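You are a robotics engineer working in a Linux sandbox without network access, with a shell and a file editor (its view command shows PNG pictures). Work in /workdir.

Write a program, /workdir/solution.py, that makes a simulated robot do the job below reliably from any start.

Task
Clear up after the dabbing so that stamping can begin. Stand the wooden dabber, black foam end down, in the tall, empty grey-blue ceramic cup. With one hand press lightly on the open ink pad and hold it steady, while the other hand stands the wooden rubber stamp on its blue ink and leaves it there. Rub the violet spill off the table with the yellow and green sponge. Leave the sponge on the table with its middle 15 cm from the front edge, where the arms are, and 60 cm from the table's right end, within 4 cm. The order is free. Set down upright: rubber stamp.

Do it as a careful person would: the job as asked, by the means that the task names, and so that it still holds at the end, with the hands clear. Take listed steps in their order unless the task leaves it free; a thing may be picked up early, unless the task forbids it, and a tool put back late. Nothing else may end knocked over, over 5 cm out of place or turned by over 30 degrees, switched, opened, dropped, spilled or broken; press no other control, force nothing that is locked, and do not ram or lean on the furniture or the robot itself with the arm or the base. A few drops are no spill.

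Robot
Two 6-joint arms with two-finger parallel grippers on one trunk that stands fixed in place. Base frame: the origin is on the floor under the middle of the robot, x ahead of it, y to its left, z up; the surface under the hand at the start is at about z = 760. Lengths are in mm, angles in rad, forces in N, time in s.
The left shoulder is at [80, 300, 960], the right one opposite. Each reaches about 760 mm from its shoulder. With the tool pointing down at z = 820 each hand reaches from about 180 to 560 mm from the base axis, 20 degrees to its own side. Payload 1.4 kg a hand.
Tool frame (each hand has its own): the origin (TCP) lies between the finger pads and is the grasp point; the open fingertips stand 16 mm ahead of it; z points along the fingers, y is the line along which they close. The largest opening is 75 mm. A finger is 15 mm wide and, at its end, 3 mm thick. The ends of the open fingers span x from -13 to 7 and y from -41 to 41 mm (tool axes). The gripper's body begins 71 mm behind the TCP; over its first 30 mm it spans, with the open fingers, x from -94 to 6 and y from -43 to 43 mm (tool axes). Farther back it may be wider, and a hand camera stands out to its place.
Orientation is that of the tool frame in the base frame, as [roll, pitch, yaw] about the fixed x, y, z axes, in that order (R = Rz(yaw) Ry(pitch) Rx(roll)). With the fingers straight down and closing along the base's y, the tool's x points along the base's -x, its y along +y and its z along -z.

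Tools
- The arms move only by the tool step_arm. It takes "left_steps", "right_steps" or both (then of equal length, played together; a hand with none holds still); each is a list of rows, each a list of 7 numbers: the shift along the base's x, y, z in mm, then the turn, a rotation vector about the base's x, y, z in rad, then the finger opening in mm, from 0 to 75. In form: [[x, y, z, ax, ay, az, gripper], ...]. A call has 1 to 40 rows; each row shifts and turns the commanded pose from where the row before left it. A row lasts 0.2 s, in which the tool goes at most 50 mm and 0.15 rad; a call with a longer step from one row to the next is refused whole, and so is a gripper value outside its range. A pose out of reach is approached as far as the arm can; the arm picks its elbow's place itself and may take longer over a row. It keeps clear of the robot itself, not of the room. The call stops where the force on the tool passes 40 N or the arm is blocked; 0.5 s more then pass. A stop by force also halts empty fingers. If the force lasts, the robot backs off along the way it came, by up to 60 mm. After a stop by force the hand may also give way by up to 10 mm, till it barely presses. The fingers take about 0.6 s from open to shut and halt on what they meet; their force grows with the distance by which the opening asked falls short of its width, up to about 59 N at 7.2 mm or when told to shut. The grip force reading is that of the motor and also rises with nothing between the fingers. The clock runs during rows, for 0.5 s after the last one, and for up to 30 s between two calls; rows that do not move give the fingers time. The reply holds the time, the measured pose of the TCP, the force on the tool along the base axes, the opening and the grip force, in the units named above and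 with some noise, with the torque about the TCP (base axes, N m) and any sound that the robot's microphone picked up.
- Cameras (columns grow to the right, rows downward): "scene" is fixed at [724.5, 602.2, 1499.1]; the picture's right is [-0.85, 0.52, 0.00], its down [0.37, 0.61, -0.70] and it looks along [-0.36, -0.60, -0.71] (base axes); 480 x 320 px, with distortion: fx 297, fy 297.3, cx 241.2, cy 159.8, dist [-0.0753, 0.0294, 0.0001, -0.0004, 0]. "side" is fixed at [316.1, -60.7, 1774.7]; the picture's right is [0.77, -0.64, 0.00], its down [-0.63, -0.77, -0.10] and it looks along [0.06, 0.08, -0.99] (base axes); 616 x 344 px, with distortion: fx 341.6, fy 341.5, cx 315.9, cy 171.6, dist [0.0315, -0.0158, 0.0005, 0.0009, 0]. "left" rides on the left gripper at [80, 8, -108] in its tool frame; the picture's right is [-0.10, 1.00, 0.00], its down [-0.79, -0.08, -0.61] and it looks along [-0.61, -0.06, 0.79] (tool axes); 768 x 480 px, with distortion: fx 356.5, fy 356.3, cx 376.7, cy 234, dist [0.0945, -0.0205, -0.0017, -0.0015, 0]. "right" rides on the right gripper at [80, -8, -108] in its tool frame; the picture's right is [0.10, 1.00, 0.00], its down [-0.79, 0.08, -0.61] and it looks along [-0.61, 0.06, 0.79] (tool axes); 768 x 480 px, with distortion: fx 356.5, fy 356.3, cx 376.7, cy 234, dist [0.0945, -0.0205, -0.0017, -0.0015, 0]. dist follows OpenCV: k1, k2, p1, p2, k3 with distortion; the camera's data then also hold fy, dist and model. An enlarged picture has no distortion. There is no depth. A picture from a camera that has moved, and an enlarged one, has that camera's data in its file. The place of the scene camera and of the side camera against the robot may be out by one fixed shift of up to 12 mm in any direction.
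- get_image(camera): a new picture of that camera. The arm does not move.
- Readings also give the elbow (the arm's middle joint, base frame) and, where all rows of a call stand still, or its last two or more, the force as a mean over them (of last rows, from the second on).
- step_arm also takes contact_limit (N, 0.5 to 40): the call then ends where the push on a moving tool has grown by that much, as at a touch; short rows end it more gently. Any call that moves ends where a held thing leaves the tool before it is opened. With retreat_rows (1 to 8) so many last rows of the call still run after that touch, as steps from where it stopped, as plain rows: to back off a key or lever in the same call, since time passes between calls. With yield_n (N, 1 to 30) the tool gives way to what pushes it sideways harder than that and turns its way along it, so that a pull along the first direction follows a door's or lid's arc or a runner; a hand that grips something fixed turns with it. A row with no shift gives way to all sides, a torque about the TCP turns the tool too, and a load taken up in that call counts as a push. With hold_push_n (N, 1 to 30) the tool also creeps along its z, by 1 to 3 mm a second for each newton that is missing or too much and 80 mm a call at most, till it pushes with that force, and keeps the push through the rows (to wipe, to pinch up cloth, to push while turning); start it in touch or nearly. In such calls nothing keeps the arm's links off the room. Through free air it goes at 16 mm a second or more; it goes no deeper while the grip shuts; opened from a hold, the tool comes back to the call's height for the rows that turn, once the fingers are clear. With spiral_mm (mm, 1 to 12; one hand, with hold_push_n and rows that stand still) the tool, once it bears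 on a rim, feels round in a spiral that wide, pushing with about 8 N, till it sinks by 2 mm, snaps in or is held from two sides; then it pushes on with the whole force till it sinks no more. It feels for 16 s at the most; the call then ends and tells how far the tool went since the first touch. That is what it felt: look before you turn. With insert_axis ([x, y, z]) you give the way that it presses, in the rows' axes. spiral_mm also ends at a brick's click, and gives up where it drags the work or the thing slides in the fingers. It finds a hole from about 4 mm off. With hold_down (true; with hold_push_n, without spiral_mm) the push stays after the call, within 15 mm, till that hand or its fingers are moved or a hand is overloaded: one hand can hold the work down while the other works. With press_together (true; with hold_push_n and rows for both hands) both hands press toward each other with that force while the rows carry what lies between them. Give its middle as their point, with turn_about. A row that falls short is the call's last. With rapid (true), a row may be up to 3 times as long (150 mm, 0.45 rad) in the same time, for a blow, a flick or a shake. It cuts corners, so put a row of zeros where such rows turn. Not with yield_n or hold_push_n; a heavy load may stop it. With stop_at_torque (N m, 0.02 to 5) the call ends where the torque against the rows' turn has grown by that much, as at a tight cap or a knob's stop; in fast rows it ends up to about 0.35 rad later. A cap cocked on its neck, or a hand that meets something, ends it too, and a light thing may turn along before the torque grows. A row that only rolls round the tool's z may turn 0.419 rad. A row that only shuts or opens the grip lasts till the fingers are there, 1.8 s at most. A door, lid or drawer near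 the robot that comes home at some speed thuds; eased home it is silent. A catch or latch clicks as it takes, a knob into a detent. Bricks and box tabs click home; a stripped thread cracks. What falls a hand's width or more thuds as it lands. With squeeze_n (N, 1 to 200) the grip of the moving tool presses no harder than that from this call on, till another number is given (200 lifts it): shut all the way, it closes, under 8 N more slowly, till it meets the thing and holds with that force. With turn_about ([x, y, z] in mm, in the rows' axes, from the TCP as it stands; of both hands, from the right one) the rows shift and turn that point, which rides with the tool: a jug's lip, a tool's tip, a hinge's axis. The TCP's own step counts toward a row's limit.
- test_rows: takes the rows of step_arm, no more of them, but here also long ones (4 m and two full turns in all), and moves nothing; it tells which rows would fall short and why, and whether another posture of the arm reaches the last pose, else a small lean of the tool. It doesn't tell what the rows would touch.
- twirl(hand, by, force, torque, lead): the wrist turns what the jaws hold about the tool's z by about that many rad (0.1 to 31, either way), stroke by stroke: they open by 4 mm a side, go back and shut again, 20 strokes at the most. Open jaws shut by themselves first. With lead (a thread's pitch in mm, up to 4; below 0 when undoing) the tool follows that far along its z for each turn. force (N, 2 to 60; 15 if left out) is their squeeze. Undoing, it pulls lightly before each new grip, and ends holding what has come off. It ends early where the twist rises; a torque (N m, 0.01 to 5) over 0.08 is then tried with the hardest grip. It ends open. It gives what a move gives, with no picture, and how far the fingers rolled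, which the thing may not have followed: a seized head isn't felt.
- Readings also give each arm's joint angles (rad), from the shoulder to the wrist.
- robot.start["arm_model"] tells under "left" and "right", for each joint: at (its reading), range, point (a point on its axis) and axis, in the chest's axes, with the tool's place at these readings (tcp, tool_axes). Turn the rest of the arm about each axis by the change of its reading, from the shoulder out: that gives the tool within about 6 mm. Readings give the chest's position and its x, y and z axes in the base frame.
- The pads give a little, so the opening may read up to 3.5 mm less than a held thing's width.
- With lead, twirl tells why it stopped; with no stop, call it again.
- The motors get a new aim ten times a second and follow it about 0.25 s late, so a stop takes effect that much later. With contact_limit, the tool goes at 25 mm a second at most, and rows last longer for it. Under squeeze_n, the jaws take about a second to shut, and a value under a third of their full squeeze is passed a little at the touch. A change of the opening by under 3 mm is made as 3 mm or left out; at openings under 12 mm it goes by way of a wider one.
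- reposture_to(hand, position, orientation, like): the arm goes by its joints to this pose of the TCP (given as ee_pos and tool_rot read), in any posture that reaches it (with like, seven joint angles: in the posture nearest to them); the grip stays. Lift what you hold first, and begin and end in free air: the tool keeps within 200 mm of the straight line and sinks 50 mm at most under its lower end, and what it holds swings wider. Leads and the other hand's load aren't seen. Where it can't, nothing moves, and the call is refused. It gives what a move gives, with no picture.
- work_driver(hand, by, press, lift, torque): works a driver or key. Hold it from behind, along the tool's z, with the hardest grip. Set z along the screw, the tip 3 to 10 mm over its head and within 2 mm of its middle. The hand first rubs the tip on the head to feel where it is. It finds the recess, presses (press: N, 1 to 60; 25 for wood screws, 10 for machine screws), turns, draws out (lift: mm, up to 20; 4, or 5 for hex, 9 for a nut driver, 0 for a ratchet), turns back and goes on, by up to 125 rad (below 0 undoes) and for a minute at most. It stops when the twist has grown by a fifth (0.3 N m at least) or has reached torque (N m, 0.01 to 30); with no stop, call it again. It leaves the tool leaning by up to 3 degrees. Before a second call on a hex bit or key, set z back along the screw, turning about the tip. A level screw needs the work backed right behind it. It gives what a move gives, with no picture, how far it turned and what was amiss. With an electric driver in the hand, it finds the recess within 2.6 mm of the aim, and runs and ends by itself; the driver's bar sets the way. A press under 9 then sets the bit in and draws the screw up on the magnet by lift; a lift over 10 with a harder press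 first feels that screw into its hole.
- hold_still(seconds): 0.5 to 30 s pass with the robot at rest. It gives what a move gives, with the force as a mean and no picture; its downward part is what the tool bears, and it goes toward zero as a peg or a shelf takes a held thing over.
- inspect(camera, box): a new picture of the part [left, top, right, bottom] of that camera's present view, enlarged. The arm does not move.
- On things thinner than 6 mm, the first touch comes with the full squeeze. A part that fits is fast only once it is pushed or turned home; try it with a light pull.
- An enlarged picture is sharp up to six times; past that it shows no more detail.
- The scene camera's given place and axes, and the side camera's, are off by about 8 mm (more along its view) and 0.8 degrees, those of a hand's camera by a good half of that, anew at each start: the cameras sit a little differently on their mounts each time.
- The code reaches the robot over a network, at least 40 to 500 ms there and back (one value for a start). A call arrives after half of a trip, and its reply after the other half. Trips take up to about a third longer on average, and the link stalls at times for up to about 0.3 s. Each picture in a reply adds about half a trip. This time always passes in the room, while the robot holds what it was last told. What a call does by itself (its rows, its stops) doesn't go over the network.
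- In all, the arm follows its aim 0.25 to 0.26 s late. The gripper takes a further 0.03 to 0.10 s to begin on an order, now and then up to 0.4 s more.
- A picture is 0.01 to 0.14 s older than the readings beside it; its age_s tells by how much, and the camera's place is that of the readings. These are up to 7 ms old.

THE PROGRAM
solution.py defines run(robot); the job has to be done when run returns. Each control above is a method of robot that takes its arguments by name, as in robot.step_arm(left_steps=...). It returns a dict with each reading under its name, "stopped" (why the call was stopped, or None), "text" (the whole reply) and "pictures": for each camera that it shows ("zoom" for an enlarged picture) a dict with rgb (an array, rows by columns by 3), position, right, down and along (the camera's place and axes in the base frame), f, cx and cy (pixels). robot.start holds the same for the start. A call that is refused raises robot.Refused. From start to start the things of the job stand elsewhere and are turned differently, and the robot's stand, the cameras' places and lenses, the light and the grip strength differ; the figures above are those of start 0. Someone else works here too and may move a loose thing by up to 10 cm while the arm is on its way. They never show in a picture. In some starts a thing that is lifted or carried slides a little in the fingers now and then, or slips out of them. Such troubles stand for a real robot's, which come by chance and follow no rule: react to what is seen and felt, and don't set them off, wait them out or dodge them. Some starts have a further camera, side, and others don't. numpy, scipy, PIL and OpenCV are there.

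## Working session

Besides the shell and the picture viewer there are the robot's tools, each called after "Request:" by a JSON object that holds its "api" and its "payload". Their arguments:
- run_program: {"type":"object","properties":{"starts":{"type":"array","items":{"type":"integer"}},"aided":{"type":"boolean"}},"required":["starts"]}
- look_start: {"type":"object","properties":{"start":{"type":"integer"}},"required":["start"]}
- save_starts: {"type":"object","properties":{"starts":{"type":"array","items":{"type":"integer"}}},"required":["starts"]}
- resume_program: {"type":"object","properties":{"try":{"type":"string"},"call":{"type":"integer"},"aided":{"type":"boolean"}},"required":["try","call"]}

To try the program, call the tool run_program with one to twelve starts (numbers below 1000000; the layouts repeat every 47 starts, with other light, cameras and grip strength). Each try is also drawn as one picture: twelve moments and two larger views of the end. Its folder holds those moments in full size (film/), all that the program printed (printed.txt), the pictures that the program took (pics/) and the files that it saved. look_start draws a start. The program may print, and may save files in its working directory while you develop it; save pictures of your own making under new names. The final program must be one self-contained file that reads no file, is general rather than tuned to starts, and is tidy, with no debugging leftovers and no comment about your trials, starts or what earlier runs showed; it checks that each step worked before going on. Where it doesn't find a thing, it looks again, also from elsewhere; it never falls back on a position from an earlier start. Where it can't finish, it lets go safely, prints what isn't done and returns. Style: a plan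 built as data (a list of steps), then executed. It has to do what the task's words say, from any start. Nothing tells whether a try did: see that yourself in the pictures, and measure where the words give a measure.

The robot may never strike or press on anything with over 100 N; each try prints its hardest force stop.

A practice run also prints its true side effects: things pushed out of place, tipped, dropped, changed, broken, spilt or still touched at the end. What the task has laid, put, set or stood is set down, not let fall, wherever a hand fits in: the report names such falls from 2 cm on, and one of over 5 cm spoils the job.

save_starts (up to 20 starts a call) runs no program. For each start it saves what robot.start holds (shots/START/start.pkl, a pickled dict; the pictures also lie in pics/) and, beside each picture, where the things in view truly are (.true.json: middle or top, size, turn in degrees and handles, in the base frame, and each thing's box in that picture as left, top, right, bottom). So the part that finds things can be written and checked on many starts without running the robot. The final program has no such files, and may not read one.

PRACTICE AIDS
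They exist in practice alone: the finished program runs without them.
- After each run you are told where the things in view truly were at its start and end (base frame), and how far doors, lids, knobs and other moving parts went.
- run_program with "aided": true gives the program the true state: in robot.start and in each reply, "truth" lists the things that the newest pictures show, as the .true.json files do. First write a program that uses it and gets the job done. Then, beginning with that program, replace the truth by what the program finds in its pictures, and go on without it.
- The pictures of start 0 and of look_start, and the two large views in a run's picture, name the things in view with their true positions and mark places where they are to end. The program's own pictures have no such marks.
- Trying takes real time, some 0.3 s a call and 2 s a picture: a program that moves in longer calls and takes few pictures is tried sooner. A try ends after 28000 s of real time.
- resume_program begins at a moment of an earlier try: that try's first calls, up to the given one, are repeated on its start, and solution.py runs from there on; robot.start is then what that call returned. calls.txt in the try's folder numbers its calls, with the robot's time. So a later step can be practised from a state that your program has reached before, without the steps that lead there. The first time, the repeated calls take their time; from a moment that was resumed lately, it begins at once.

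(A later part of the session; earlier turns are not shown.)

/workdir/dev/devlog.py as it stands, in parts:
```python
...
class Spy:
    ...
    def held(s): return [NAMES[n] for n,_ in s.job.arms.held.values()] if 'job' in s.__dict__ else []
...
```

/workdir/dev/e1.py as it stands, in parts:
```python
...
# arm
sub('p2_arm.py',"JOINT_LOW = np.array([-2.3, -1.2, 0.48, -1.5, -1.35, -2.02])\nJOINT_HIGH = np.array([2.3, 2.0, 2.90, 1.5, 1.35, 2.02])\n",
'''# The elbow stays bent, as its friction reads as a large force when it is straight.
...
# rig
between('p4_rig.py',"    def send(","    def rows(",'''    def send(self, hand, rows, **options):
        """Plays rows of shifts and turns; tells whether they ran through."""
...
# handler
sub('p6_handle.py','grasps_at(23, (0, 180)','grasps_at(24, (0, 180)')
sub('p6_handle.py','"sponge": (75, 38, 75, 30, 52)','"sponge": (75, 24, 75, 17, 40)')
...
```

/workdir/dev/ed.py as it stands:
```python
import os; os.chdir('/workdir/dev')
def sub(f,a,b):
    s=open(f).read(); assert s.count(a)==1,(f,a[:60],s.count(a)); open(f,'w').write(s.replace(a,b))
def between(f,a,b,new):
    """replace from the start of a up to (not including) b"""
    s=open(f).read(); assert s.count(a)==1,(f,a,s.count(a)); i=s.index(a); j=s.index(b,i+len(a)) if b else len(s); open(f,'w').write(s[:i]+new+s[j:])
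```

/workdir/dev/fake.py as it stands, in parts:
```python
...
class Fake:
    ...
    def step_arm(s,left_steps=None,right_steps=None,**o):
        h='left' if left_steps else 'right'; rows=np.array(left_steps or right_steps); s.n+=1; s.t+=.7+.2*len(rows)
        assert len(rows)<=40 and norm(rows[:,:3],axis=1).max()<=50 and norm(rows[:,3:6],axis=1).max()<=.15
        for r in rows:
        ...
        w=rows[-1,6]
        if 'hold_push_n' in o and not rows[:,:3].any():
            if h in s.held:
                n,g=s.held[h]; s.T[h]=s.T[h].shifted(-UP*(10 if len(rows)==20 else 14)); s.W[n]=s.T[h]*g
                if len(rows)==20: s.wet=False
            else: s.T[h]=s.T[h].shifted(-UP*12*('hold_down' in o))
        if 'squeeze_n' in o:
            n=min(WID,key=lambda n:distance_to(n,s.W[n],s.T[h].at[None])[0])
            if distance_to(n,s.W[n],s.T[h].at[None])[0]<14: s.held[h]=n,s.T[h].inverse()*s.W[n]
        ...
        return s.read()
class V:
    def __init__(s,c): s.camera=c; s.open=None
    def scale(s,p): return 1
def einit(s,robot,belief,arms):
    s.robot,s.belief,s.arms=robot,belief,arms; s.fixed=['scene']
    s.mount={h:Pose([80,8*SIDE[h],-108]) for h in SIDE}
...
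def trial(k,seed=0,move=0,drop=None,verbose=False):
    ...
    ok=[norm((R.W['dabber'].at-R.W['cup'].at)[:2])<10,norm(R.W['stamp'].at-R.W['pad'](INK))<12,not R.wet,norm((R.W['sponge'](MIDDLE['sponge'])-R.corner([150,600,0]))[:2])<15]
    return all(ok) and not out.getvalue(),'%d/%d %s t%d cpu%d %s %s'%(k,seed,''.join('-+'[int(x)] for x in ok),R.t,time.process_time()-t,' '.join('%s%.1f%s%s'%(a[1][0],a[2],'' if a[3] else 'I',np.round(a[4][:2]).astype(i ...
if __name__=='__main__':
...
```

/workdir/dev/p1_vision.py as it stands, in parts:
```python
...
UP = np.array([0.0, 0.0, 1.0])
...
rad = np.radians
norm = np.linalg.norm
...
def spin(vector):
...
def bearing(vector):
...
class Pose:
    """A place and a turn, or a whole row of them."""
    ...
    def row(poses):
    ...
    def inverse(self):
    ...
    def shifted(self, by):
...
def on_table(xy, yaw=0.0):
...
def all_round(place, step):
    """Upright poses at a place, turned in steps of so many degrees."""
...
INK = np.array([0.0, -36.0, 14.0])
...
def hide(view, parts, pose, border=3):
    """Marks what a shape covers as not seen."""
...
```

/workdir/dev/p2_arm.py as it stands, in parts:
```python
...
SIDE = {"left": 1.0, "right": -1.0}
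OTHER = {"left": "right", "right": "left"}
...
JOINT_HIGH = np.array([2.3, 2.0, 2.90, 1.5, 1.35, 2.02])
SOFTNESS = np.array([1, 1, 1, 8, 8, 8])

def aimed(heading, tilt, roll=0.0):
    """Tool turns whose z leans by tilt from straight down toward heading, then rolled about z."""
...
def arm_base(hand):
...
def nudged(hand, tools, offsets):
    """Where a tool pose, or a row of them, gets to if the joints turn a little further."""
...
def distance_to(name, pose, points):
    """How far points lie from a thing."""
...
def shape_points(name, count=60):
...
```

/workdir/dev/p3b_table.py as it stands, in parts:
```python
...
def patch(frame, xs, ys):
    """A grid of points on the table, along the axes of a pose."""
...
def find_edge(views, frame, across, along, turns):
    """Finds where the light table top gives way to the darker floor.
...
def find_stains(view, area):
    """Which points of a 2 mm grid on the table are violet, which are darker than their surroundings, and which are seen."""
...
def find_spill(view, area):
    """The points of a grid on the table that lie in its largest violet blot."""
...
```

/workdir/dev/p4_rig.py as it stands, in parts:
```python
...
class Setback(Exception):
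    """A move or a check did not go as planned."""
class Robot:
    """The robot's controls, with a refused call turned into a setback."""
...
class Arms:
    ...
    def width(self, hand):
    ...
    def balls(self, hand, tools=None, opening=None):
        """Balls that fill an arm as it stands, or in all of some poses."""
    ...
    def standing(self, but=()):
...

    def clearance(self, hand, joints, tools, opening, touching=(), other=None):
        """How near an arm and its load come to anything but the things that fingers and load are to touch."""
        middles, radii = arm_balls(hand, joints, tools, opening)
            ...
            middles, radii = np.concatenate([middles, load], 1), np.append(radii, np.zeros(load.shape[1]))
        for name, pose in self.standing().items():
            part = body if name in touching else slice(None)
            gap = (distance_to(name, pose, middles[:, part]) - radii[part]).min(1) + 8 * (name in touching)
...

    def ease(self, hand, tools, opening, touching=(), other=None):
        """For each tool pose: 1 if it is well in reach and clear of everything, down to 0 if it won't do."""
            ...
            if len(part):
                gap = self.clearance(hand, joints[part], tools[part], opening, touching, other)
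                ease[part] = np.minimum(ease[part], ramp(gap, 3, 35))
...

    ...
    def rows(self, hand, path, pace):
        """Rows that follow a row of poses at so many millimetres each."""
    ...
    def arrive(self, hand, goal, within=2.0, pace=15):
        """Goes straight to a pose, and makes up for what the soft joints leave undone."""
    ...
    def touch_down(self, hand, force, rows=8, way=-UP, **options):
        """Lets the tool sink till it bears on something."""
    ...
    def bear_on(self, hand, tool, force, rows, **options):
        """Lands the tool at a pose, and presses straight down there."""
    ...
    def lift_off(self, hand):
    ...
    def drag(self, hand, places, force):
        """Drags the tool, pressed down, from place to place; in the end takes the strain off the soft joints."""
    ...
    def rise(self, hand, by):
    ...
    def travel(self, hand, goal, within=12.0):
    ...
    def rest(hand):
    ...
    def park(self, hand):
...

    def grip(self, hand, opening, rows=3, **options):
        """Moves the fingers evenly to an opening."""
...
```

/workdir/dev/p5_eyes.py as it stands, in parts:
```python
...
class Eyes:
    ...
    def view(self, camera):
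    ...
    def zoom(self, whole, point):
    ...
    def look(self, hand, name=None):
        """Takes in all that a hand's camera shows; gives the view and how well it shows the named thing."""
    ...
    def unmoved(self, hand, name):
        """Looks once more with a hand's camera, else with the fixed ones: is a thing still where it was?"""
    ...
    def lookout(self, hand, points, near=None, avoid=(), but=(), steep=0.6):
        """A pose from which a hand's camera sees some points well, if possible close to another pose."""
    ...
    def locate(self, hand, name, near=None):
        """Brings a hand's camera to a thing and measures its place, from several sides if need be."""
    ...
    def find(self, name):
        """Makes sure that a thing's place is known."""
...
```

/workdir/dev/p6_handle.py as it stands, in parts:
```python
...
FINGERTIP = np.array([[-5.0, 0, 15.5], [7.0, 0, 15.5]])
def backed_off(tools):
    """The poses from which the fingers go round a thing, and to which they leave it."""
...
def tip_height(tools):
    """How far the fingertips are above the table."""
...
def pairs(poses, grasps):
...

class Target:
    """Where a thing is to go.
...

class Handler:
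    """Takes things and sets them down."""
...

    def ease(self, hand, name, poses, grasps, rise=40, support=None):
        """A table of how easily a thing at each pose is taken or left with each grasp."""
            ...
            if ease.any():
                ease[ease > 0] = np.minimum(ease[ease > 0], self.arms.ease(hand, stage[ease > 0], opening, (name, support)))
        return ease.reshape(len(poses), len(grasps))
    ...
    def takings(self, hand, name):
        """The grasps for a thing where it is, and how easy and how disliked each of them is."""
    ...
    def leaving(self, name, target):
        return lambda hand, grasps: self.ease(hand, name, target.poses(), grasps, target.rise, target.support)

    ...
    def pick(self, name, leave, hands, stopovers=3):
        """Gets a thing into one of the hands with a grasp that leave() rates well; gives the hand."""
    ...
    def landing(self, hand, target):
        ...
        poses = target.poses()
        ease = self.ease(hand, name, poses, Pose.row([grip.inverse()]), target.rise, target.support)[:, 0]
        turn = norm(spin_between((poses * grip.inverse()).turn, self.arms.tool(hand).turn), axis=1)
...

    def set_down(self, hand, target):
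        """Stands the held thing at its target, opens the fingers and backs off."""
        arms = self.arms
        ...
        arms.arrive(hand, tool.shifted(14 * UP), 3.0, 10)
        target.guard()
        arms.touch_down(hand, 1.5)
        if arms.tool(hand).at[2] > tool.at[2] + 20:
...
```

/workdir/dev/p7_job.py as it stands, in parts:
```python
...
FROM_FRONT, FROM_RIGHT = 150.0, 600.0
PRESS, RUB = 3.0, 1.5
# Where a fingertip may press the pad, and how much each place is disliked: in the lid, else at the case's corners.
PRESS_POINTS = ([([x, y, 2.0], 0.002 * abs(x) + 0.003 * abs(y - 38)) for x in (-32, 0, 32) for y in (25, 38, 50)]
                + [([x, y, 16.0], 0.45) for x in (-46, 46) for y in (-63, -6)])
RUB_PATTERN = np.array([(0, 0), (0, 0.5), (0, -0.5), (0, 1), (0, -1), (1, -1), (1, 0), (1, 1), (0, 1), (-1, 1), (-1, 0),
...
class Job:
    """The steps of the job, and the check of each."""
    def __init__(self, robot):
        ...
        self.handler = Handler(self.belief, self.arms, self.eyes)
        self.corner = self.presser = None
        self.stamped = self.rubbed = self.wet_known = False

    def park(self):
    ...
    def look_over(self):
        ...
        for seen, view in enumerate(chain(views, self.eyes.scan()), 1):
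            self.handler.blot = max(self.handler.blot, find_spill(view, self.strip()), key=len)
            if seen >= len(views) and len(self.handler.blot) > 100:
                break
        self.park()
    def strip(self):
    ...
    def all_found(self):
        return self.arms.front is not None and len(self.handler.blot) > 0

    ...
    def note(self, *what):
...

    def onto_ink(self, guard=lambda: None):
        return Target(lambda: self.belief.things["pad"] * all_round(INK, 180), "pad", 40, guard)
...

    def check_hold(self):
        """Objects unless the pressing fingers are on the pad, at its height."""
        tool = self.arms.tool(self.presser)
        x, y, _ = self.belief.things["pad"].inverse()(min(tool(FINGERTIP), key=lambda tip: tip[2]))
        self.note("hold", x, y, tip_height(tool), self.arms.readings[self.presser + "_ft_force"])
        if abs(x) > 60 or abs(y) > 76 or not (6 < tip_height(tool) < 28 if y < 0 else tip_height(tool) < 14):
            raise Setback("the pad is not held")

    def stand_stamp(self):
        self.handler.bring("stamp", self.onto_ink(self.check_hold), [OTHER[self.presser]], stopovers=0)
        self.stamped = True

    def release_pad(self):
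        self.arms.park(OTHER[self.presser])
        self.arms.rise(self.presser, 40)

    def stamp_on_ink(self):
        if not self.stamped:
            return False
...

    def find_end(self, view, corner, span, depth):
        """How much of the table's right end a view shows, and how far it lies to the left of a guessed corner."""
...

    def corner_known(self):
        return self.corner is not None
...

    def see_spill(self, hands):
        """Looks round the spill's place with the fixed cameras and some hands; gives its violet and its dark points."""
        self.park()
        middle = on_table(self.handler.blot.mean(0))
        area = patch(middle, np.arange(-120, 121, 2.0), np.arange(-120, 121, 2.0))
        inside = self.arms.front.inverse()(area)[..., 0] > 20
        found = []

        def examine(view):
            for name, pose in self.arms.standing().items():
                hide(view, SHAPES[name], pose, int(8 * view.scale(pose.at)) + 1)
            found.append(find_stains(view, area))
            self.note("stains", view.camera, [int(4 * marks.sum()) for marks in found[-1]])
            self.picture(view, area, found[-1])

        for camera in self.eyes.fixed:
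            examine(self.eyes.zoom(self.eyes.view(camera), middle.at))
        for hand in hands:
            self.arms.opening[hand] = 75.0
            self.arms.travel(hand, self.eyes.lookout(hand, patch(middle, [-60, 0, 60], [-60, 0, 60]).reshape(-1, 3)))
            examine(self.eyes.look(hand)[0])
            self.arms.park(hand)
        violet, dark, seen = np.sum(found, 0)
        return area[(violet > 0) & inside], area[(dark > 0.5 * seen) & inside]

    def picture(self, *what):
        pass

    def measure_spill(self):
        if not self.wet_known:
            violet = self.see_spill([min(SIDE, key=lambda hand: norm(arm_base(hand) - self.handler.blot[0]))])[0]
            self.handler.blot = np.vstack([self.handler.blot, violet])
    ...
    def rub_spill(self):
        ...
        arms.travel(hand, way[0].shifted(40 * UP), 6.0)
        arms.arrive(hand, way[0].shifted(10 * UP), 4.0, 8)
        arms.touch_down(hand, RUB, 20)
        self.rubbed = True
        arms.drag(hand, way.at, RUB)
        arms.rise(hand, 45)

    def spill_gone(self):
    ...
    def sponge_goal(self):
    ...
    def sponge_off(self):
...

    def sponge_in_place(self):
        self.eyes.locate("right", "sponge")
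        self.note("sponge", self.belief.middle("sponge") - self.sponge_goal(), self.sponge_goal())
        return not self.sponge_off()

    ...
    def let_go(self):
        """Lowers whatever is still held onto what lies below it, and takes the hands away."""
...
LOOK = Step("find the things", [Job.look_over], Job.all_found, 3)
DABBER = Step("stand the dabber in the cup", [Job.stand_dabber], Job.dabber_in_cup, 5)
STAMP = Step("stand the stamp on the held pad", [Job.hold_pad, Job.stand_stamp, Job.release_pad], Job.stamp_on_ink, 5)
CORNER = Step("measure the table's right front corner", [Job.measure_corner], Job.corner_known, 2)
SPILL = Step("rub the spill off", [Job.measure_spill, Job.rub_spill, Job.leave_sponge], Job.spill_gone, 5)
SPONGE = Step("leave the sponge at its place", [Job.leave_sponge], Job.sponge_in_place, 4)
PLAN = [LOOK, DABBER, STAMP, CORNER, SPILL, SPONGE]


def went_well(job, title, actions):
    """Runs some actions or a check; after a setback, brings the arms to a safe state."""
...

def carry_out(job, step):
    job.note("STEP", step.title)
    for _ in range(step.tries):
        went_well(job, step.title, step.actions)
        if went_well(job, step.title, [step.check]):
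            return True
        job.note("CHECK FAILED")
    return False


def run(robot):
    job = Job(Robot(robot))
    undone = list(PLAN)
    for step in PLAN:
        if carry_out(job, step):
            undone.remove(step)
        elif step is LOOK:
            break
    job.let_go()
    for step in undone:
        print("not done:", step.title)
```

```bash
cd /workdir/dev; cat > e2.py <<'EOF'
from ed import *
sub('p2_arm.py',"SOFTNESS = np.array([1, 1, 1, 8, 8, 8])","SOFTNESS = np.array([1, 1, 1, 5, 5, 5])")
# rig: a thing may be left out
sub('p4_rig.py','''    def clearance(self, hand, joints, tools, opening, touching=(), other=None):
        """How near an arm and its load come to anything but the things that fingers and load are to touch."""''',
'''    def clearance(self, hand, joints, tools, opening, touching=(), other=None, gone=()):
        """How near an arm and its load come to anything but the things that fingers and load are to touch.

        To plan ahead, give the balls of the other arm and the things that will be gone by then.
        """''')
sub('p4_rig.py',"        for name, pose in self.standing().items():\n            part","        for name, pose in self.standing(gone).items():\n            part")
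sub('p4_rig.py',"def ease(self, hand, tools, opening, touching=(), other=None):","def ease(self, hand, tools, opening, touching=(), other=None, gone=()):")
sub('p4_rig.py',"tools[part], opening, touching, other)","tools[part], opening, touching, other, gone)")
sub('p4_rig.py',"    def grip(self",'''    def give_way(self, hand, other):
        """Swings a hand to its own side till it is well clear of where the other arm will be."""
        swung = nudged(hand, self.tool(hand), np.outer(rad(np.arange(0, 61, 6)) * SIDE[hand], np.eye(6)[0]))
        tools = Pose.row([swung, swung.shifted(70 * UP)])
        ease = np.mean([self.ease(hand, tools, self.width(hand), other=(other[0], other[1] + more)) for more in (-60, 10, 50)], 0)
        best = np.argmax(ease - norm(tools.at - tools.at[0], axis=1) / 1500)
        if best:
            self.travel(hand, tools[best])

    def grip(self''')
# handler
between('p6_handle.py',"class Target:","class Handler:",'''# Where a thing is to go. poses() gives the poses that will do; the support is looked at first; the thing comes
# down from rise above; other holds the balls of the other arm, if that is yet to move.
Target = namedtuple("Target", "poses support rise other", defaults=(None, 40, None))


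''')
sub('p6_handle.py',"def ease(self, hand, name, poses, grasps, rise=40, support=None):","def ease(self, hand, name, poses, grasps, support=None, rise=40, other=None):")
sub('p6_handle.py',"                ease[ease > 0] = np.minimum(ease[ease > 0], self.arms.ease(hand, stage[ease > 0], opening, (name, support)))",
"                there = self.arms.ease(hand, stage[ease > 0], opening, (name, support), other)\n                ease[ease > 0] = np.minimum(ease[ease > 0], there)")
sub('p6_handle.py',"target.poses(), grasps, target.rise, target.support)","target.poses(), grasps, target.support, target.rise, target.other)")
sub('p6_handle.py',"ease = self.ease(hand, name, poses, Pose.row([grip.inverse()]), target.rise, target.support)[:, 0]","ease = self.leaving(name, target)(hand, Pose.row([grip.inverse()]))[:, 0]")
sub('p6_handle.py',"    def set_down(self, hand, target):\n        \"\"\"Stands the held thing at its target, opens the fingers and backs off.\"\"\"","    def set_down(self, hand, target, guard=lambda: None):\n        \"\"\"Stands the held thing at its target, unless guard() objects, opens the fingers and backs off.\"\"\"")
sub('p6_handle.py',"        target.guard()\n","        guard()\n")
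# job
sub('p7_job.py',"PRESS, RUB = 3.0, 1.5","PRESS, RUB = 3.0, 1.0")
sub('p7_job.py',"for x in (-46, 46) for y in (-63, -6)])","for x in (-46, 46) for y in (-63, -9)])")
between('p7_job.py',"    def onto_ink(","    def check_hold(",'''    def onto_ink(self, other=None):
        return Target(lambda: self.belief.things["pad"] * all_round(INK, 180), "pad", other=other)

    def pressings(self, hand):
        """Poses in which a hand's shut fingers can press the pad, how easily, and how much each is disliked."""
        heading, tilt, roll = rad(np.meshgrid(range(-60, 61, 10), range(0, 73, 6), (-85, -60, 0, 60, 85))).reshape(3, -1)
        pad, tools, dislike = self.belief.things["pad"], [], []
        for point, cost in PRESS_POINTS:
            turns = aimed(bearing(pad(point) - arm_base(hand)) + heading, tilt, roll)
            lowest = FINGERTIP[np.argmin(turns[:, 2] @ FINGERTIP.T, axis=1)]
            tools.append(Pose(pad(point) - (turns @ lowest[..., None])[..., 0], turns))
            dislike.append(cost + 0.1 * np.abs(tilt - rad(30)) + 0.03 * np.abs(roll))
        tools, dislike, stamp = Pose.row(tools), np.concatenate(dislike), pad(INK + shape_points("stamp", 120))
        stamp = stamp, np.full(len(stamp), -15.0)
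        ease = np.minimum(*(self.arms.ease(hand, tools.shifted(up * UP), 0, ["pad"], stamp, ["stamp"]) for up in (-3, 30)))
        best = np.argsort(np.where(ease > 0, dislike - ease, 9))[:min(np.count_nonzero(ease), 2000)]
        best = best[::1 + len(best) // 500]
        return tools[best], ease[best], dislike[best]

    def stampings(self, hand):
        """Good poses for a hand to leave the stamp on the ink in, each with its worth; best without a change of grasp."""
        if hand in self.arms.held:
            grasps, take, dislike = Pose.row([self.arms.held[hand][1].inverse()]), 1.0, 0.0
        else:
            grasps, take, dislike = self.handler.takings(hand, "stamp")
        target = self.onto_ink(self.arms.balls(OTHER[hand], Pose.row([self.arms.rest(OTHER[hand])])))
        leave = self.handler.leaving("stamp", target)(hand, grasps)
        worth = np.where(leave > 0, np.maximum(np.minimum(take, leave) + (take > 0.2), leave + 0.4) - dislike - 1, -9).ravel()
        order = np.argsort(-worth)[:np.count_nonzero(worth > max(worth.max() - 0.6, -2))]
        return [(worth[k], pairs(target.poses(), grasps)[k]) for k in order[::1 + len(order) // 24]]

    def plan_press(self, hand):
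        """The best way for a hand to press the pad while the other one stamps: (score, pose)."""
        presses, alone, dislike = self.pressings(hand)
        choice = (-9.0, None)
        for worth, tool in self.stampings(OTHER[hand]) if len(presses) else ():
            stamper = self.arms.balls(OTHER[hand], Pose.row([tool, tool.shifted(45 * UP), backed_off(tool)]), 60)
            ease = np.minimum(alone, self.arms.ease(hand, presses, 0, ["pad"], stamper, ["stamp"]))
            score = np.where(ease > 0, 2 * np.minimum(ease, 0.4) + 0.6 * ease - dislike + worth, -9)
            if score.max() > choice[0]:
                choice = (score.max(), presses[np.argmax(score)])
                self.eased = ease[np.argmax(score)]
        self.note("press", hand, choice[0], choice[1] is not None and self.eased, choice[1] is not None and self.belief.things["pad"].inverse()(choice[1].at))
        return choice

    def pressing_arm(self, press):
        if press is None:
            raise Setback("the pad cannot be held while the stamp is stood on it")
        return self.arms.balls(self.presser, Pose.row([press]), 0)

    def take_stamp(self):
        """Takes the stamp with the hand and the grasp that leave the other hand room to press the pad."""
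        self.stamped = False
        self.park()
        self.eyes.find("stamp")
        self.park()
        plans = {hand: self.plan_press(hand) for hand in SIDE}
        self.presser = max(plans, key=lambda hand: plans[hand][0])
        target = self.onto_ink(self.pressing_arm(plans[self.presser][1]))
        self.eyes.look(self.handler.pick("stamp", self.handler.leaving("stamp", target), [OTHER[self.presser]]))

    def hold_pad(self):
        arms, things, hand = self.arms, self.belief.things, self.presser
        arms.opening[hand] = 0.0
        for _ in range(4):
            press = self.plan_press(hand)[1]
            arms.give_way(OTHER[hand], self.pressing_arm(press))
            on_pad = things["pad"].inverse() * press
            self.eyes.locate(hand, "pad", press.shifted(40 * UP))
            if norm((things["pad"] * on_pad).at - press.at) < 15:
                arms.travel(hand, (things["pad"] * on_pad).shifted(30 * UP), 4.0)
                if self.eyes.unmoved(hand, "pad"):
                    arms.bear_on(hand, things["pad"] * on_pad, PRESS, 25, hold_down=True)
                    self.belief.put("pad", things["pad"], 5)
                    self.note("pressed", arms.tool(hand).at - (things["pad"] * on_pad).at)
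                    return self.check_hold()
        raise Setback("the pad does not stay where it was seen")

''')
between('p7_job.py',"    def check_hold(","    def stamp_on_ink(",'''    def check_hold(self):
        """Objects unless the pressing fingers are on the pad, at its height, and push."""
        tool, push = self.arms.tool(self.presser), self.arms.readings[self.presser + "_ft_force"][2]
        x, y, _ = self.belief.things["pad"].inverse()(min(tool(FINGERTIP), key=lambda tip: tip[2]))
        self.note("hold", x, y, tip_height(tool), self.arms.readings[self.presser + "_ft_force"])
        at_height = 6 < tip_height(tool) < 28 if y < 0 else tip_height(tool) < 14
        if abs(x) > 60 or abs(y) > 76 or not at_height or push < 2:
            raise Setback("the pad is not held")

    def stand_stamp(self):
        self.handler.set_down(OTHER[self.presser], self.onto_ink(), self.check_hold)
        self.stamped = True

    def release_pad(self):
        self.arms.park(OTHER[self.presser])
        self.arms.lift_off(self.presser)

''')
sub('p7_job.py',"[Job.hold_pad, Job.stand_stamp, Job.release_pad], Job.stamp_on_ink, 5)","[Job.take_stamp, Job.hold_pad, Job.stand_stamp, Job.release_pad],\n             Job.stamp_on_ink, 5)")
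sub('p7_job.py','''        arms.arrive(hand, way[0].shifted(10 * UP), 4.0, 8)
        arms.touch_down(hand, RUB, 20)
        self.rubbed = True
        arms.drag(hand, way.at, RUB)
        arms.rise(hand, 45)
''','''        arms.bear_on(hand, way[0], RUB, 30)
        self.rubbed = True
        arms.drag(hand, way.at, RUB)
        arms.lift_off(hand)
''')
# fake
between('fake.py',"        if 'hold_push_n' in o and","        if 'squeeze_n' in o",'''        if 'hold_push_n' in o and not rows[:,:3].any():
            ax=np.array(o['insert_axis']); ax/=-ax[2]
            if h in s.held:
                n,g=s.held[h]; s.T[h]=s.T[h].shifted(ax*(12 if len(rows)==30 else 14)); s.W[n]=s.T[h]*g
                if len(rows)==30: s.wet=False
            else: s.T[h]=s.T[h].shifted(ax*12*('hold_down' in o))
''')
sub('fake.py',"'%s%.1f%s%s'%(a[1][0],a[2],'' if a[3] else 'I',np.round(a[4][:2]).astype(int) if a[4] is not False else '')","'%s%.1f/%.1f%s'%(a[1][0],a[2],a[3],np.round(a[4][:2]).astype(int) if a[4] is not False else '')")
EOF
python3 e2.py; time ./fk -a
```

```text
0/0 ++++ t202 cpu3 l0.8/0.7[ 55 -72] r1.9/0.4[ 9 44] r2.0/0.4[ 9 44] 
1/0 ++++ t201 cpu4 l1.7/0.7[-50 -74] r1.9/0.5[45 35] r2.0/0.5[44 35] 
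2/0 ++++ t205 cpu3 l0.9/0.6[-52 -72] r1.9/0.5[39 37] r2.0/0.5[39 37] 
3/0 ++++ t199 cpu2 l-9.0/0.0 r1.7/0.7[ 57 -71] r1.7/0.7[ 55 -72] 
4/0 ++++ t197 cpu3 l0.6/0.6[40 56] r2.1/0.6[-6 49] r2.1/0.7[-6 49] 
5/0 ++++ t196 cpu3 l0.9/0.8[-38  56] r1.6/0.6[-55 -73] r1.7/0.6[-55 -73] 
6/0 ++++ t207 cpu4 l1.1/0.5[45 42] r2.0/0.7[ 2 60] r2.1/0.7[ 9 57] 
7/0 ++++ t197 cpu3 l0.9/0.6[43 44] r1.3/0.3[-36  63] r1.6/0.5[-33  63] 
8/0 ++++ t203 cpu4 l1.2/0.6[43 39] r1.9/0.6[-10  47] r2.0/0.6[-10  55] 
9/0 ++++ t202 cpu4 l2.0/0.7[-9 41] r1.7/0.7[ 55 -72] l2.2/0.7[-9 41] 
10/0 ++++ t201 cpu2 l-9.0/0.0 r1.9/0.7[10 57] r1.9/0.7[10 57] 
11/0 ++++ t199 cpu3 l1.1/0.8[-2 59] r1.5/0.7[-58 -71] r1.6/0.7[-58 -71] 
12/0 ++++ t193 cpu2 l0.2/0.7[-58 -69] r1.4/0.5[ 43 -78] r1.4/0.5[ 43 -78] 
13/0 ++++ t197 cpu4 l1.5/0.8[-3 46] r1.9/0.5[-46  36] r2.0/0.5[-46  36] 
14/0 ++++ t192 cpu4 l0.7/0.7[43 39] r2.1/0.7[-10  45] r2.1/0.7[-10  45] 
15/0 ++++ t201 cpu4 l1.6/0.8[-37  44] r1.9/0.4[42 18] r1.9/0.4[42 18] 
16/0 ++++ t205 cpu2 l-9.0/0.0 r1.6/0.7[ 60 -62] r1.7/0.7[ 60 -62] 
17/0 ++++ t200 cpu3 l1.3/0.6[-44  35] r1.3/0.5[-43 -78] r1.4/0.5[-43 -78] 
18/0 ++++ t203 cpu2 l-9.0/0.0 r1.5/0.6[-6 61] r1.6/0.6[-6 61] 
19/0 ++++ t207 cpu3 l1.5/0.8[-39  44] r1.6/0.7[ 47 -78] r1.7/0.7[ 46 -74] 
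20/0 ++++ t197 cpu4 l1.0/0.7[-50 -74] r2.0/0.6[44 39] r2.1/0.6[35 51] 
21/0 ++++ t193 cpu2 l-9.0/0.0 r1.9/0.6[-39  46] r2.1/0.6[-4 50] 
22/0 ++++ t212 cpu5 l1.5/0.8[-6 56] r1.8/0.4[-45  31] r1.9/0.4[-45  31] 
23/0 ++++ t194 cpu4 l1.5/0.8[ 3 58] r1.9/0.5[-46  39] r1.7/0.5[-43  46] 
24/0 ++++ t204 cpu3 l-9.0/0.0 r1.9/0.6[38 49] r2.1/0.6[38 49] 
25/0 ++++ t195 cpu2 l0.5/0.6[-43  33] r1.7/0.7[ 55 -73] r1.7/0.7[ 55 -73] 
26/0 ++++ t189 cpu3 l-9.0/0.0 r2.1/0.7[ 2 61] r2.1/0.7[ 2 61] 
27/0 ++++ t192 cpu4 l1.5/0.7[-2 49] r2.1/0.7[-5 60] r2.1/0.7[-5 60] 
28/0 ++++ t200 cpu2 l-9.0/0.0 r1.9/0.6[-43  44] r1.9/0.6[-38  50] 
29/0 ++++ t196 cpu3 l0.7/0.7[-49 -77] r2.0/0.6[44 41] r2.0/0.6[44 41] 
30/0 ++++ t198 cpu5 l1.5/0.8[-2 58] r2.2/0.8[-1 60] r2.2/0.7[-1 48] 
31/0 ++++ t191 cpu4 l1.4/0.7[41 43] r2.1/0.8[-38  44] r2.2/0.8[-9 55] 
32/0 ++++ t205 cpu2 l-9.0/0.0 r1.0/0.5[-57 -72] r1.4/0.5[-57 -72] 
33/0 ++++ t203 cpu4 l1.5/0.7[-41  42] r1.6/0.7[-56 -74] r1.6/0.7[-52 -77] 
34/0 ++++ t196 cpu4 l1.5/0.8[ 3 46] r1.9/0.5[-46  23] r1.9/0.5[-46  23] 
35/0 ++++ t180 cpu5 l1.1/0.5[46 24] r1.8/0.6[-41  46] r1.9/0.6[-41  46] 
36/0 ++++ t197 cpu4 l-9.0/0.0 r2.1/0.6[ 7 58] r2.1/0.6[ 7 58] 
37/0 ++++ t195 cpu4 l1.4/0.6[-43  49] r2.1/0.7[ 6 44] r2.2/0.8[ 6 44] 
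38/0 ++++ t205 cpu3 l1.2/0.8[42 51] r2.1/0.7[-2 61] r2.1/0.7[-2 61] 
39/0 ++++ t205 cpu4 l2.2/0.9[ 4 43] r2.0/0.6[-43  41] l2.3/0.9[ 4 43] 
40/0 ++++ t195 cpu4 l1.4/0.8[-1 59] r1.6/0.4[-47  25] r1.8/0.4[-47  25] 
41/0 ++++ t196 cpu5 l1.6/0.8[-4 57] r1.7/0.7[ 49 -78] r1.7/0.7[ 52 -74] 
42/0 ++++ t210 cpu3 l-9.0/0.0 r1.8/0.5[45 28] r1.9/0.5[45 28] 
43/0 ++++ t204 cpu4 l1.3/0.7[-4 59] r1.8/0.4[-46  33] r1.9/0.4[-46  33] 
44/0 ++++ t196 cpu2 l-9.0/0.0 r1.9/0.5[-7 49] r2.0/0.5[-7 49] 
45/0 ++++ t197 cpu3 l-9.0/0.0 r2.1/0.7[ 9 46] r2.1/0.7[ 9 46] 
46/0 ++++ t199 cpu3 l1.5/0.8[37 56] r1.8/0.4[-47  38] r1.9/0.4[-47  38] 
47 of 47
real	1m31.136s
user	2m58.059s
sys	0m1.733s
```

```bash
cd /workdir/dev; cat > e3.py <<'EOF'
from ed import *
between('p7_job.py',"    def find_end(","    def corner_known(",'''    def find_end(self, view, near, span, depth):
        """Looks for the table's right end near a place along the front edge: (length seen, place, variance)."""
        front = self.arms.front
        length, end = find_edge([view], front * Pose([0, near, 0], spin(UP * np.pi / 2)), np.arange(-span, span, 3.0),
                                np.arange(-depth, -10, 6.0), rad(np.arange(-6, 7, 1.0)))
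        point = end([0, -70, 0])
        self.note("end", view.camera, length, point, np.sqrt(self.belief.variance(view, point, front.turn[:, 1])))
        return length, front.inverse()(point)[1], self.belief.variance(view, point, front.turn[:, 1])

    def follow_edge(self, near, looks):
        """Takes the right hand's camera along the front edge till it has seen the end twice."""
        tried, ends = [], []
        self.arms.opening["right"] = 75.0
        while len(tried) < looks and len(ends) < 2:
            points = patch(self.arms.front, [30, 90], [near - 20, near + 20]).reshape(-1, 3)
            tried.append(self.eyes.lookout("right", points, avoid=tried[len(tried) - len(ends):], steep=0.9))
            self.arms.travel("right", tried[-1])
            length, place, variance = self.find_end(self.eyes.look("right")[0], near, 350, 200)
            if length > 35 and abs(place - near) < 60:
                ends.append((length, place, variance))
            else:
                near, ends = place if length > 35 else near - 150, []
        return ends

    def measure_corner(self):
        """Measures the front edge anew, and the right end with the best fixed camera and with a hand's."""
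        arms = self.arms
        self.park()
        views = [self.eyes.view(camera) for camera in self.eyes.fixed]
        length, front = find_edge(views, arms.front, np.arange(-60, 60, 2.0), np.arange(-800, 600, 10.0),
                                  rad(np.arange(-4, 4, 0.2)))
        arms.front = front if length > 300 else arms.front
        self.note("front", length, arms.front.at, np.degrees(arms.front.yaw))
        guess = arms.front.inverse()(arm_base("right"))[1] - 520
        best = max(self.find_end(view, guess, 220, 450) for view in views)
        if best[0] > 140:
            self.corner = arms.front * Pose([0, best[1], 0])
            ends = [best] + [end for end in self.follow_edge(best[1], 2) if abs(end[1] - best[1]) < 70]
        else:
            ends = self.follow_edge(guess, 7)
        if ends:
            _, places, variances = np.transpose(ends)
            self.corner = arms.front * Pose([0, np.average(places, weights=1 / variances), 0])
        self.note("corner", self.corner is not None and (self.corner.at, self.sponge_goal()))

''')
between('p7_job.py',"    def see_spill(","    def picture(",'''    def see_spill(self, hands):
        """Looks round the spill's place with the fixed cameras and some hands; gives its violet and its dark points."""
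        self.park()
        middle = on_table(self.spill.mean(0))
        area = patch(middle, np.arange(-120, 121, 2.0), np.arange(-120, 121, 2.0))
        inside = cdist(area.reshape(-1, 3), self.spill[::4]).min(1).reshape(area.shape[:2]) < 70
        inside &= self.arms.front.inverse()(area)[..., 0] > 20
        found = []

        def examine(view):
            for name, pose in self.arms.standing().items():
                hide(view, SHAPES[name], pose, int(8 * view.scale(pose.at)) + 1)
            found.append(find_stains(view, area))
            self.note("stains", view.camera, [int(4 * marks.sum()) for marks in found[-1]])
            self.picture(view, area, found[-1])

        for camera in self.eyes.fixed:
            examine(self.eyes.zoom(self.eyes.view(camera), middle.at))
        for hand in hands:
            self.arms.opening[hand] = 75.0
            with suppress(Setback):
                self.arms.travel(hand, self.eyes.lookout(hand, patch(middle, [-60, 0, 60], [-60, 0, 60]).reshape(-1, 3)))
                examine(self.eyes.look(hand)[0])
            self.arms.park(hand)
        violet, dark, seen = np.sum(found, 0)
        for name, pose in self.arms.standing().items():
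            dark *= distance_to(name, pose, area + 5 * UP) > 15
        return area[(violet > 0) & inside], area[(dark >= np.maximum(0.6 * seen, 2)) & inside]

''')
sub('p7_job.py',"        self.corner = self.presser = None\n","        self.corner = self.presser = None\n        self.spill = np.zeros((0, 3))\n")
sub('p7_job.py','''            self.handler.blot = max(self.handler.blot, find_spill(view, self.strip()), key=len)
            if seen >= len(views) and len(self.handler.blot) > 100:
''','''            self.spill = self.handler.blot = max(self.spill, find_spill(view, self.strip()), key=len)
            if seen >= len(views) and len(self.spill) > 100:
''')
sub('p7_job.py',"return self.arms.front is not None and len(self.handler.blot) > 0","return len(self.spill) > 0")
sub('p7_job.py',"norm(arm_base(hand) - self.handler.blot[0]))])[0]","norm(arm_base(hand) - self.spill[0]))])[0]")
sub('p7_job.py','''    def sponge_in_place(self):
''','''    def sponge_in_place(self):
        if self.corner is None or "sponge" not in self.arms.standing() or self.sponge_off():
            return False
''')
between('p7_job.py',"PLAN = [","def went_well(",'''PLAN = [LOOK, DABBER, STAMP, CORNER, SPILL, SPONGE, STAMP]


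''')
between('p7_job.py',"def carry_out(",None,'''def carry_out(job, step):
    """Works at a step till its check is passed; one that is already done is only checked."""
    job.note("STEP", step.title)
    for _ in range(step.tries):
        if went_well(job, step.title, [step.check]):
            return True
        job.note("TRY")
        went_well(job, step.title, step.actions)
    return went_well(job, step.title, [step.check])


def run(robot):
    job = Job(Robot(robot))
    done = {step.title: False for step in PLAN}
    for step in PLAN:
        done[step.title] = carry_out(job, step)
        if not done[LOOK.title]:
            break
    job.let_go()
    for title in done:
        if not done[title]:
            print("not done:", title)
''')
sub('fake.py',"    def scale(s,p): return 1\n","    def scale(s,p): return 1\nBelief.variance=lambda *a:50.\n")
EOF
python3 e3.py; ./fk 0 1 35 32 -a; time ./fk -m 3 -s 1
```

```text
0/0 ++++ t208 cpu3 l0.8/0.7[ 55 -72] r1.9/0.4[ 9 44] r2.0/0.4[ 9 44] 
1/0 ++++ t208 cpu4 l1.7/0.7[-50 -74] r1.9/0.5[45 35] r2.0/0.5[44 35] 
35/0 ++++ t205 cpu5 l1.1/0.5[46 24] r1.8/0.6[-41  46] r1.9/0.6[-41  46] 
32/0 ++++ t211 cpu2 l-9.0/0.0 r1.0/0.5[-57 -72] r1.4/0.5[-57 -72] 
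4 of 4
18/1 ++-- t133 cpu5 l-9.0/0.0 r1.5/0.6[-6 61] r1.6/0.6[-6 61] the sponge is out of reach; rub the spill off; leave the sponge at its place
46 of 47
real	1m37.876s
user	3m10.091s
sys	0m1.976s
```

Request:
{"api": "save_starts", "payload": {"starts": [900,901,902,903,904,905,906,907,5008,5009,5010,5011,123412,123413,123414,999915]}}

```text
shots/900: start.pkl, pics/000_scene.true.json, pics/000_right.true.json, pics/000_left.true.json, pics/000_side.true.json
shots/901: start.pkl, pics/000_scene.true.json, pics/000_right.true.json, pics/000_left.true.json, pics/000_side.true.json
shots/902: start.pkl, pics/000_scene.true.json, pics/000_right.true.json, pics/000_left.true.json, pics/000_side.true.json
shots/903: start.pkl, pics/000_scene.true.json, pics/000_right.true.json, pics/000_left.true.json, pics/000_side.true.json
shots/904: start.pkl, pics/000_scene.true.json, pics/000_right.true.json, pics/000_left.true.json, pics/000_side.true.json
shots/905: start.pkl, pics/000_scene.true.json, pics/000_right.true.json, pics/000_left.true.json, pics/000_side.true.json
shots/906: start.pkl, pics/000_scene.true.json, pics/000_right.true.json, pics/000_left.true.json, pics/000_side.true.json
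shots/907: start.pkl, pics/000_scene.true.json, pics/000_right.true.json, pics/000_left.true.json, pics/000_side.true.json
shots/5008: start.pkl, pics/000_scene.true.json, pics/000_right.true.json, pics/000_left.true.json, pics/000_side.true.json
shots/5009: start.pkl, pics/000_scene.true.json, pics/000_right.true.json, pics/000_left.true.json, pics/000_side.true.json
shots/5010: start.pkl, pics/000_scene.true.json, pics/000_right.true.json, pics/000_left.true.json, pics/000_side.true.json
shots/5011: start.pkl, pics/000_scene.true.json, pics/000_right.true.json, pics/000_left.true.json, pics/000_side.true.json
shots/123412: start.pkl, pics/000_scene.true.json, pics/000_right.true.json, pics/000_left.true.json, pics/000_side.true.json
shots/123413: start.pkl, pics/000_scene.true.json, pics/000_right.true.json, pics/000_left.true.json, pics/000_side.true.json
shots/123414: start.pkl, pics/000_scene.true.json, pics/000_right.true.json, pics/000_left.true.json, pics/000_side.true.json
shots/999915: start.pkl, pics/000_scene.true.json, pics/000_right.true.json, pics/000_left.true.json, pics/000_side.true.json
```

Request:
{"api": "run_program", "payload": {"starts": [32,22,12,7], "aided": true}}

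```text
start 32: the program ran to its end; ended at 376 s after 231 calls; force stops 0; side effects: none; picture: runs/023_start32/film.png
truly, at the start (base frame, mm): varnish dabber middle [412.0, 108.0, 810.0], turned -154.0 degrees; brush pot middle [650.0, -59.0, 807.0], turned -160.0 degrees; rubber stamp middle [529.0, 196.0, 799.0], turned 63.0 degrees; ink pad middle [717.0, 121.0, 768.0], turned -20.0 degrees; ink pad top [704.0, 87.0, 774.0], turned -20.0 degrees; sponge middle [431.0, -225.0, 776.0]; craft table top [788.0, -50.0, 760.0], turned -90.0 degrees; paint rag middle [737.0, -466.0, 761.0], its own corners [[656.0, -399.0, 761.0], [675.0, -546.0, 763.0], [817.0, -531.0, 767.0], [804.0, -386.0, 762.0]], 100% lying open; yellow wide brush middle [760.0, 409.0, 765.0], turned 3.0 degrees; turntable plate middle [800.0, 280.0, 801.0], turned to -0.0 degrees (shut 0.0, open 360.0); paint palette middle [794.0, -247.0, 765.0], turned -89.0 degrees; painting turntable middle [800.0, 280.0, 776.0], turned -90.0 degrees; old silver disc middle [740.0, 530.0, 761.0], turned -78.0 degrees
truly, at the end (base frame, mm): varnish dabber middle [654.0, -50.0, 816.0], turned -157.0 degrees; brush pot middle [649.0, -56.0, 807.0], turned -164.0 degrees; rubber stamp middle [710.0, 86.0, 813.0], turned -22.0 degrees; ink pad middle [719.0, 122.0, 768.0], turned -20.0 degrees; ink pad top [706.0, 88.0, 774.0], turned -20.0 degrees; sponge middle [546.0, -252.0, 776.0]; craft table top [788.0, -50.0, 760.0], turned -90.0 degrees
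truly, parts that move: turntable plate turns from 0 (shut) to 360 (open) degrees: -0 at the start, -0 to -0 on the way, -0 at the end; brown flat brush bristles turns from 0 (shut) to 65 (open) degrees: 0.2 at the start, 0.2 to 0.2 on the way, 0.2 at the end; yellow wide brush bristles turns from 0 (shut) to 65 (open) degrees: 0.3 at the start, 0.3 to 0.3 on the way, 0.3 at the end; red liner brush bristles turns from 0 (shut) to 65 (open) degrees: 0.8 at the start, 0.8 to 0.8 on the way, 0.8 at the end
stand the stamp on the held pad: the stamp cannot be brought to its place as it is held

start 22: the program ran to its end; ended at 289 s after 172 calls; force stops 0; side effects: none; picture: runs/023_start22/film.png
truly, at the start (base frame, mm): varnish dabber middle [460.0, -3.0, 810.0], turned 116.0 degrees; brush pot middle [510.0, -134.0, 807.0], turned 7.0 degrees; rubber stamp middle [443.0, 300.0, 799.0], turned 125.0 degrees; ink pad middle [591.0, 44.0, 768.0], turned -39.0 degrees; ink pad top [568.0, 16.0, 774.0], turned -39.0 degrees; sponge middle [327.0, -246.0, 776.0]; craft table top [688.0, -100.0, 760.0], turned -90.0 degrees; yellow wide brush middle [660.0, 359.0, 765.0], turned 3.0 degrees; paint palette middle [694.0, -297.0, 765.0], turned -89.0 degrees; turntable plate middle [700.0, 230.0, 801.0], turned to -0.0 degrees (shut 0.0, open 360.0); old silver disc middle [640.0, 480.0, 761.0], turned -78.0 degrees; painting turntable middle [700.0, 230.0, 776.0], turned -90.0 degrees; paint rag middle [637.0, -516.0, 761.0], its own corners [[556.0, -449.0, 761.0], [575.0, -596.0, 763.0], [717.0, -581.0, 767.0], [704.0, -436.0, 762.0]], 100% lying open; yellow wide brush bristles middle [753.0, 364.0, 766.0], turned to 0.3 degrees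 (shut 0.0, open 65.0); half-painted disc middle [746.0, -119.0, 761.0], turned 12.0 degrees; sanding block middle [650.0, 610.0, 775.0], turned -5.0 degrees
truly, at the end (base frame, mm): varnish dabber middle [512.0, -131.0, 816.0], turned 110.0 degrees; brush pot middle [515.0, -133.0, 807.0], turned 2.0 degrees; rubber stamp middle [572.0, 17.0, 813.0], turned 140.0 degrees; ink pad middle [590.0, 44.0, 768.0], turned -39.0 degrees; ink pad top [568.0, 16.0, 774.0], turned -39.0 degrees; sponge middle [439.0, -311.0, 776.0]; craft table top [688.0, -100.0, 760.0], turned -90.0 degrees; yellow wide brush middle [660.0, 359.0, 765.0], turned 3.0 degrees; old silver disc middle [640.0, 480.0, 761.0], turned -78.0 degrees
truly, parts that move: turntable plate turns from 0 (shut) to 360 (open) degrees: -0 at the start, -0 to -0 on the way, -0 at the end; yellow wide brush bristles turns from 0 (shut) to 65 (open) degrees: 0.3 at the start, 0.3 to 0.3 on the way, 0.3 at the end; brown flat brush bristles turns from 0 (shut) to 65 (open) degrees: 0.2 at the start, 0.2 to 0.2 on the way, 0.2 at the end

start 12: the program ran to its end; ended at 483 s after 309 calls; force stops 0; side effects: brush pot was pushed out of place; picture: runs/023_start12/film.png
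truly, at the start (base frame, mm): varnish dabber middle [487.0, 25.0, 810.0], turned 165.0 degrees; brush pot middle [610.0, -8.0, 807.0], turned 140.0 degrees; rubber stamp middle [462.0, 368.0, 799.0], turned -63.0 degrees; ink pad middle [703.0, 116.0, 768.0], turned -93.0 degrees; ink pad top [667.0, 118.0, 774.0], turned -93.0 degrees; sponge middle [465.0, -198.0, 776.0]; craft table top [738.0, -50.0, 760.0], turned -90.0 degrees; paint rag middle [687.0, -466.0, 761.0], its own corners [[606.0, -399.0, 761.0], [625.0, -546.0, 763.0], [767.0, -531.0, 767.0], [754.0, -386.0, 762.0]], 100% lying open; yellow wide brush middle [710.0, 409.0, 765.0], turned 3.0 degrees; turntable plate middle [750.0, 280.0, 801.0], turned to -0.0 degrees (shut 0.0, open 360.0); painting turntable middle [750.0, 280.0, 776.0], turned -90.0 degrees; paint palette middle [744.0, -247.0, 765.0], turned -89.0 degrees; old silver disc middle [690.0, 530.0, 761.0], turned -78.0 degrees; yellow wide brush bristles middle [803.0, 414.0, 766.0], turned to 0.3 degrees (shut 0.0, open 65.0); rinse jar middle [820.0, -415.0, 805.0], turned -90.0 degrees
truly, at the end (base frame, mm): varnish dabber middle [677.0, -20.0, 816.0], turned -153.0 degrees; brush pot middle [673.0, -20.0, 807.0], turned 153.0 degrees; rubber stamp middle [671.0, 115.0, 813.0], turned -96.0 degrees; ink pad middle [703.0, 115.0, 768.0], turned -94.0 degrees; ink pad top [667.0, 118.0, 774.0], turned -94.0 degrees; sponge middle [492.0, -254.0, 776.0]; craft table top [738.0, -50.0, 760.0], turned -90.0 degrees
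truly, parts that move: turntable plate turns from 0 (shut) to 360 (open) degrees: -0 at the start, -0 to -0 on the way, -0 at the end; yellow wide brush bristles turns from 0 (shut) to 65 (open) degrees: 0.3 at the start, 0.3 to 0.3 on the way, 0.3 at the end; brown flat brush bristles turns from 0 (shut) to 65 (open) degrees: 0.2 at the start, 0.2 to 0.2 on the way, 0.2 at the end; red liner brush bristles turns from 0 (shut) to 65 (open) degrees: 0.8 at the start, 0.8 to 0.8 on the way, 0.8 at the end; blue round brush bristles turns from 0 (shut) to 65 (open) degrees: 0.3 at the start, 0.3 to 0.3 on the way, 0.3 at the end
stand the stamp on the held pad: the right hand does not get to its place
stand the stamp on the held pad: the right hand does not get to its place
stand the stamp on the held pad: the right hand does not get to its place

start 7: the program ran to its end; ended at 340 s after 213 calls; force stops 0; side effects: none; picture: runs/023_start7/film.png
truly, at the start (base frame, mm): varnish dabber middle [431.0, 207.0, 810.0], turned 42.0 degrees; brush pot middle [606.0, -90.0, 807.0], turned -69.0 degrees; rubber stamp middle [695.0, 203.0, 799.0], turned -121.0 degrees; ink pad middle [652.0, 41.0, 768.0], turned 87.0 degrees; ink pad top [688.0, 39.0, 774.0], turned 87.0 degrees; sponge middle [502.0, -310.0, 776.0]; craft table top [788.0, -50.0, 760.0], turned -90.0 degrees; paint rag middle [737.0, -466.0, 761.0], its own corners [[656.0, -399.0, 761.0], [675.0, -546.0, 763.0], [817.0, -531.0, 767.0], [804.0, -386.0, 762.0]], 100% lying open; yellow wide brush middle [760.0, 409.0, 765.0], turned 3.0 degrees; turntable plate middle [800.0, 280.0, 801.0], turned to -0.0 degrees (shut 0.0, open 360.0); paint palette middle [794.0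, -247.0, 765.0], turned -89.0 degrees; painting turntable middle [800.0, 280.0, 776.0], turned -90.0 degrees; old silver disc middle [740.0, 530.0, 761.0], turned -78.0 degrees
truly, at the end (base frame, mm): varnish dabber middle [612.0, -89.0, 816.0], turned 37.0 degrees; brush pot middle [609.0, -88.0, 807.0], turned -74.0 degrees; rubber stamp middle [695.0, 39.0, 813.0], turned 83.0 degrees; ink pad middle [656.0, 44.0, 768.0], turned 85.0 degrees; ink pad top [692.0, 41.0, 774.0], turned 85.0 degrees; sponge middle [551.0, -255.0, 776.0]; craft table top [788.0, -50.0, 760.0], turned -90.0 degrees
truly, parts that move: turntable plate turns from 0 (shut) to 360 (open) degrees: -0 at the start, -0 to -0 on the way, -0 at the end; brown flat brush bristles turns from 0 (shut) to 65 (open) degrees: 0.2 at the start, 0.2 to 0.2 on the way, 0.2 at the end; yellow wide brush bristles turns from 0 (shut) to 65 (open) degrees: 0.3 at the start, 0.3 to 0.3 on the way, 0.3 at the end; red liner brush bristles turns from 0 (shut) to 65 (open) degrees: 0.8 at the start, 0.8 to 0.8 on the way, 0.8 at the end
```

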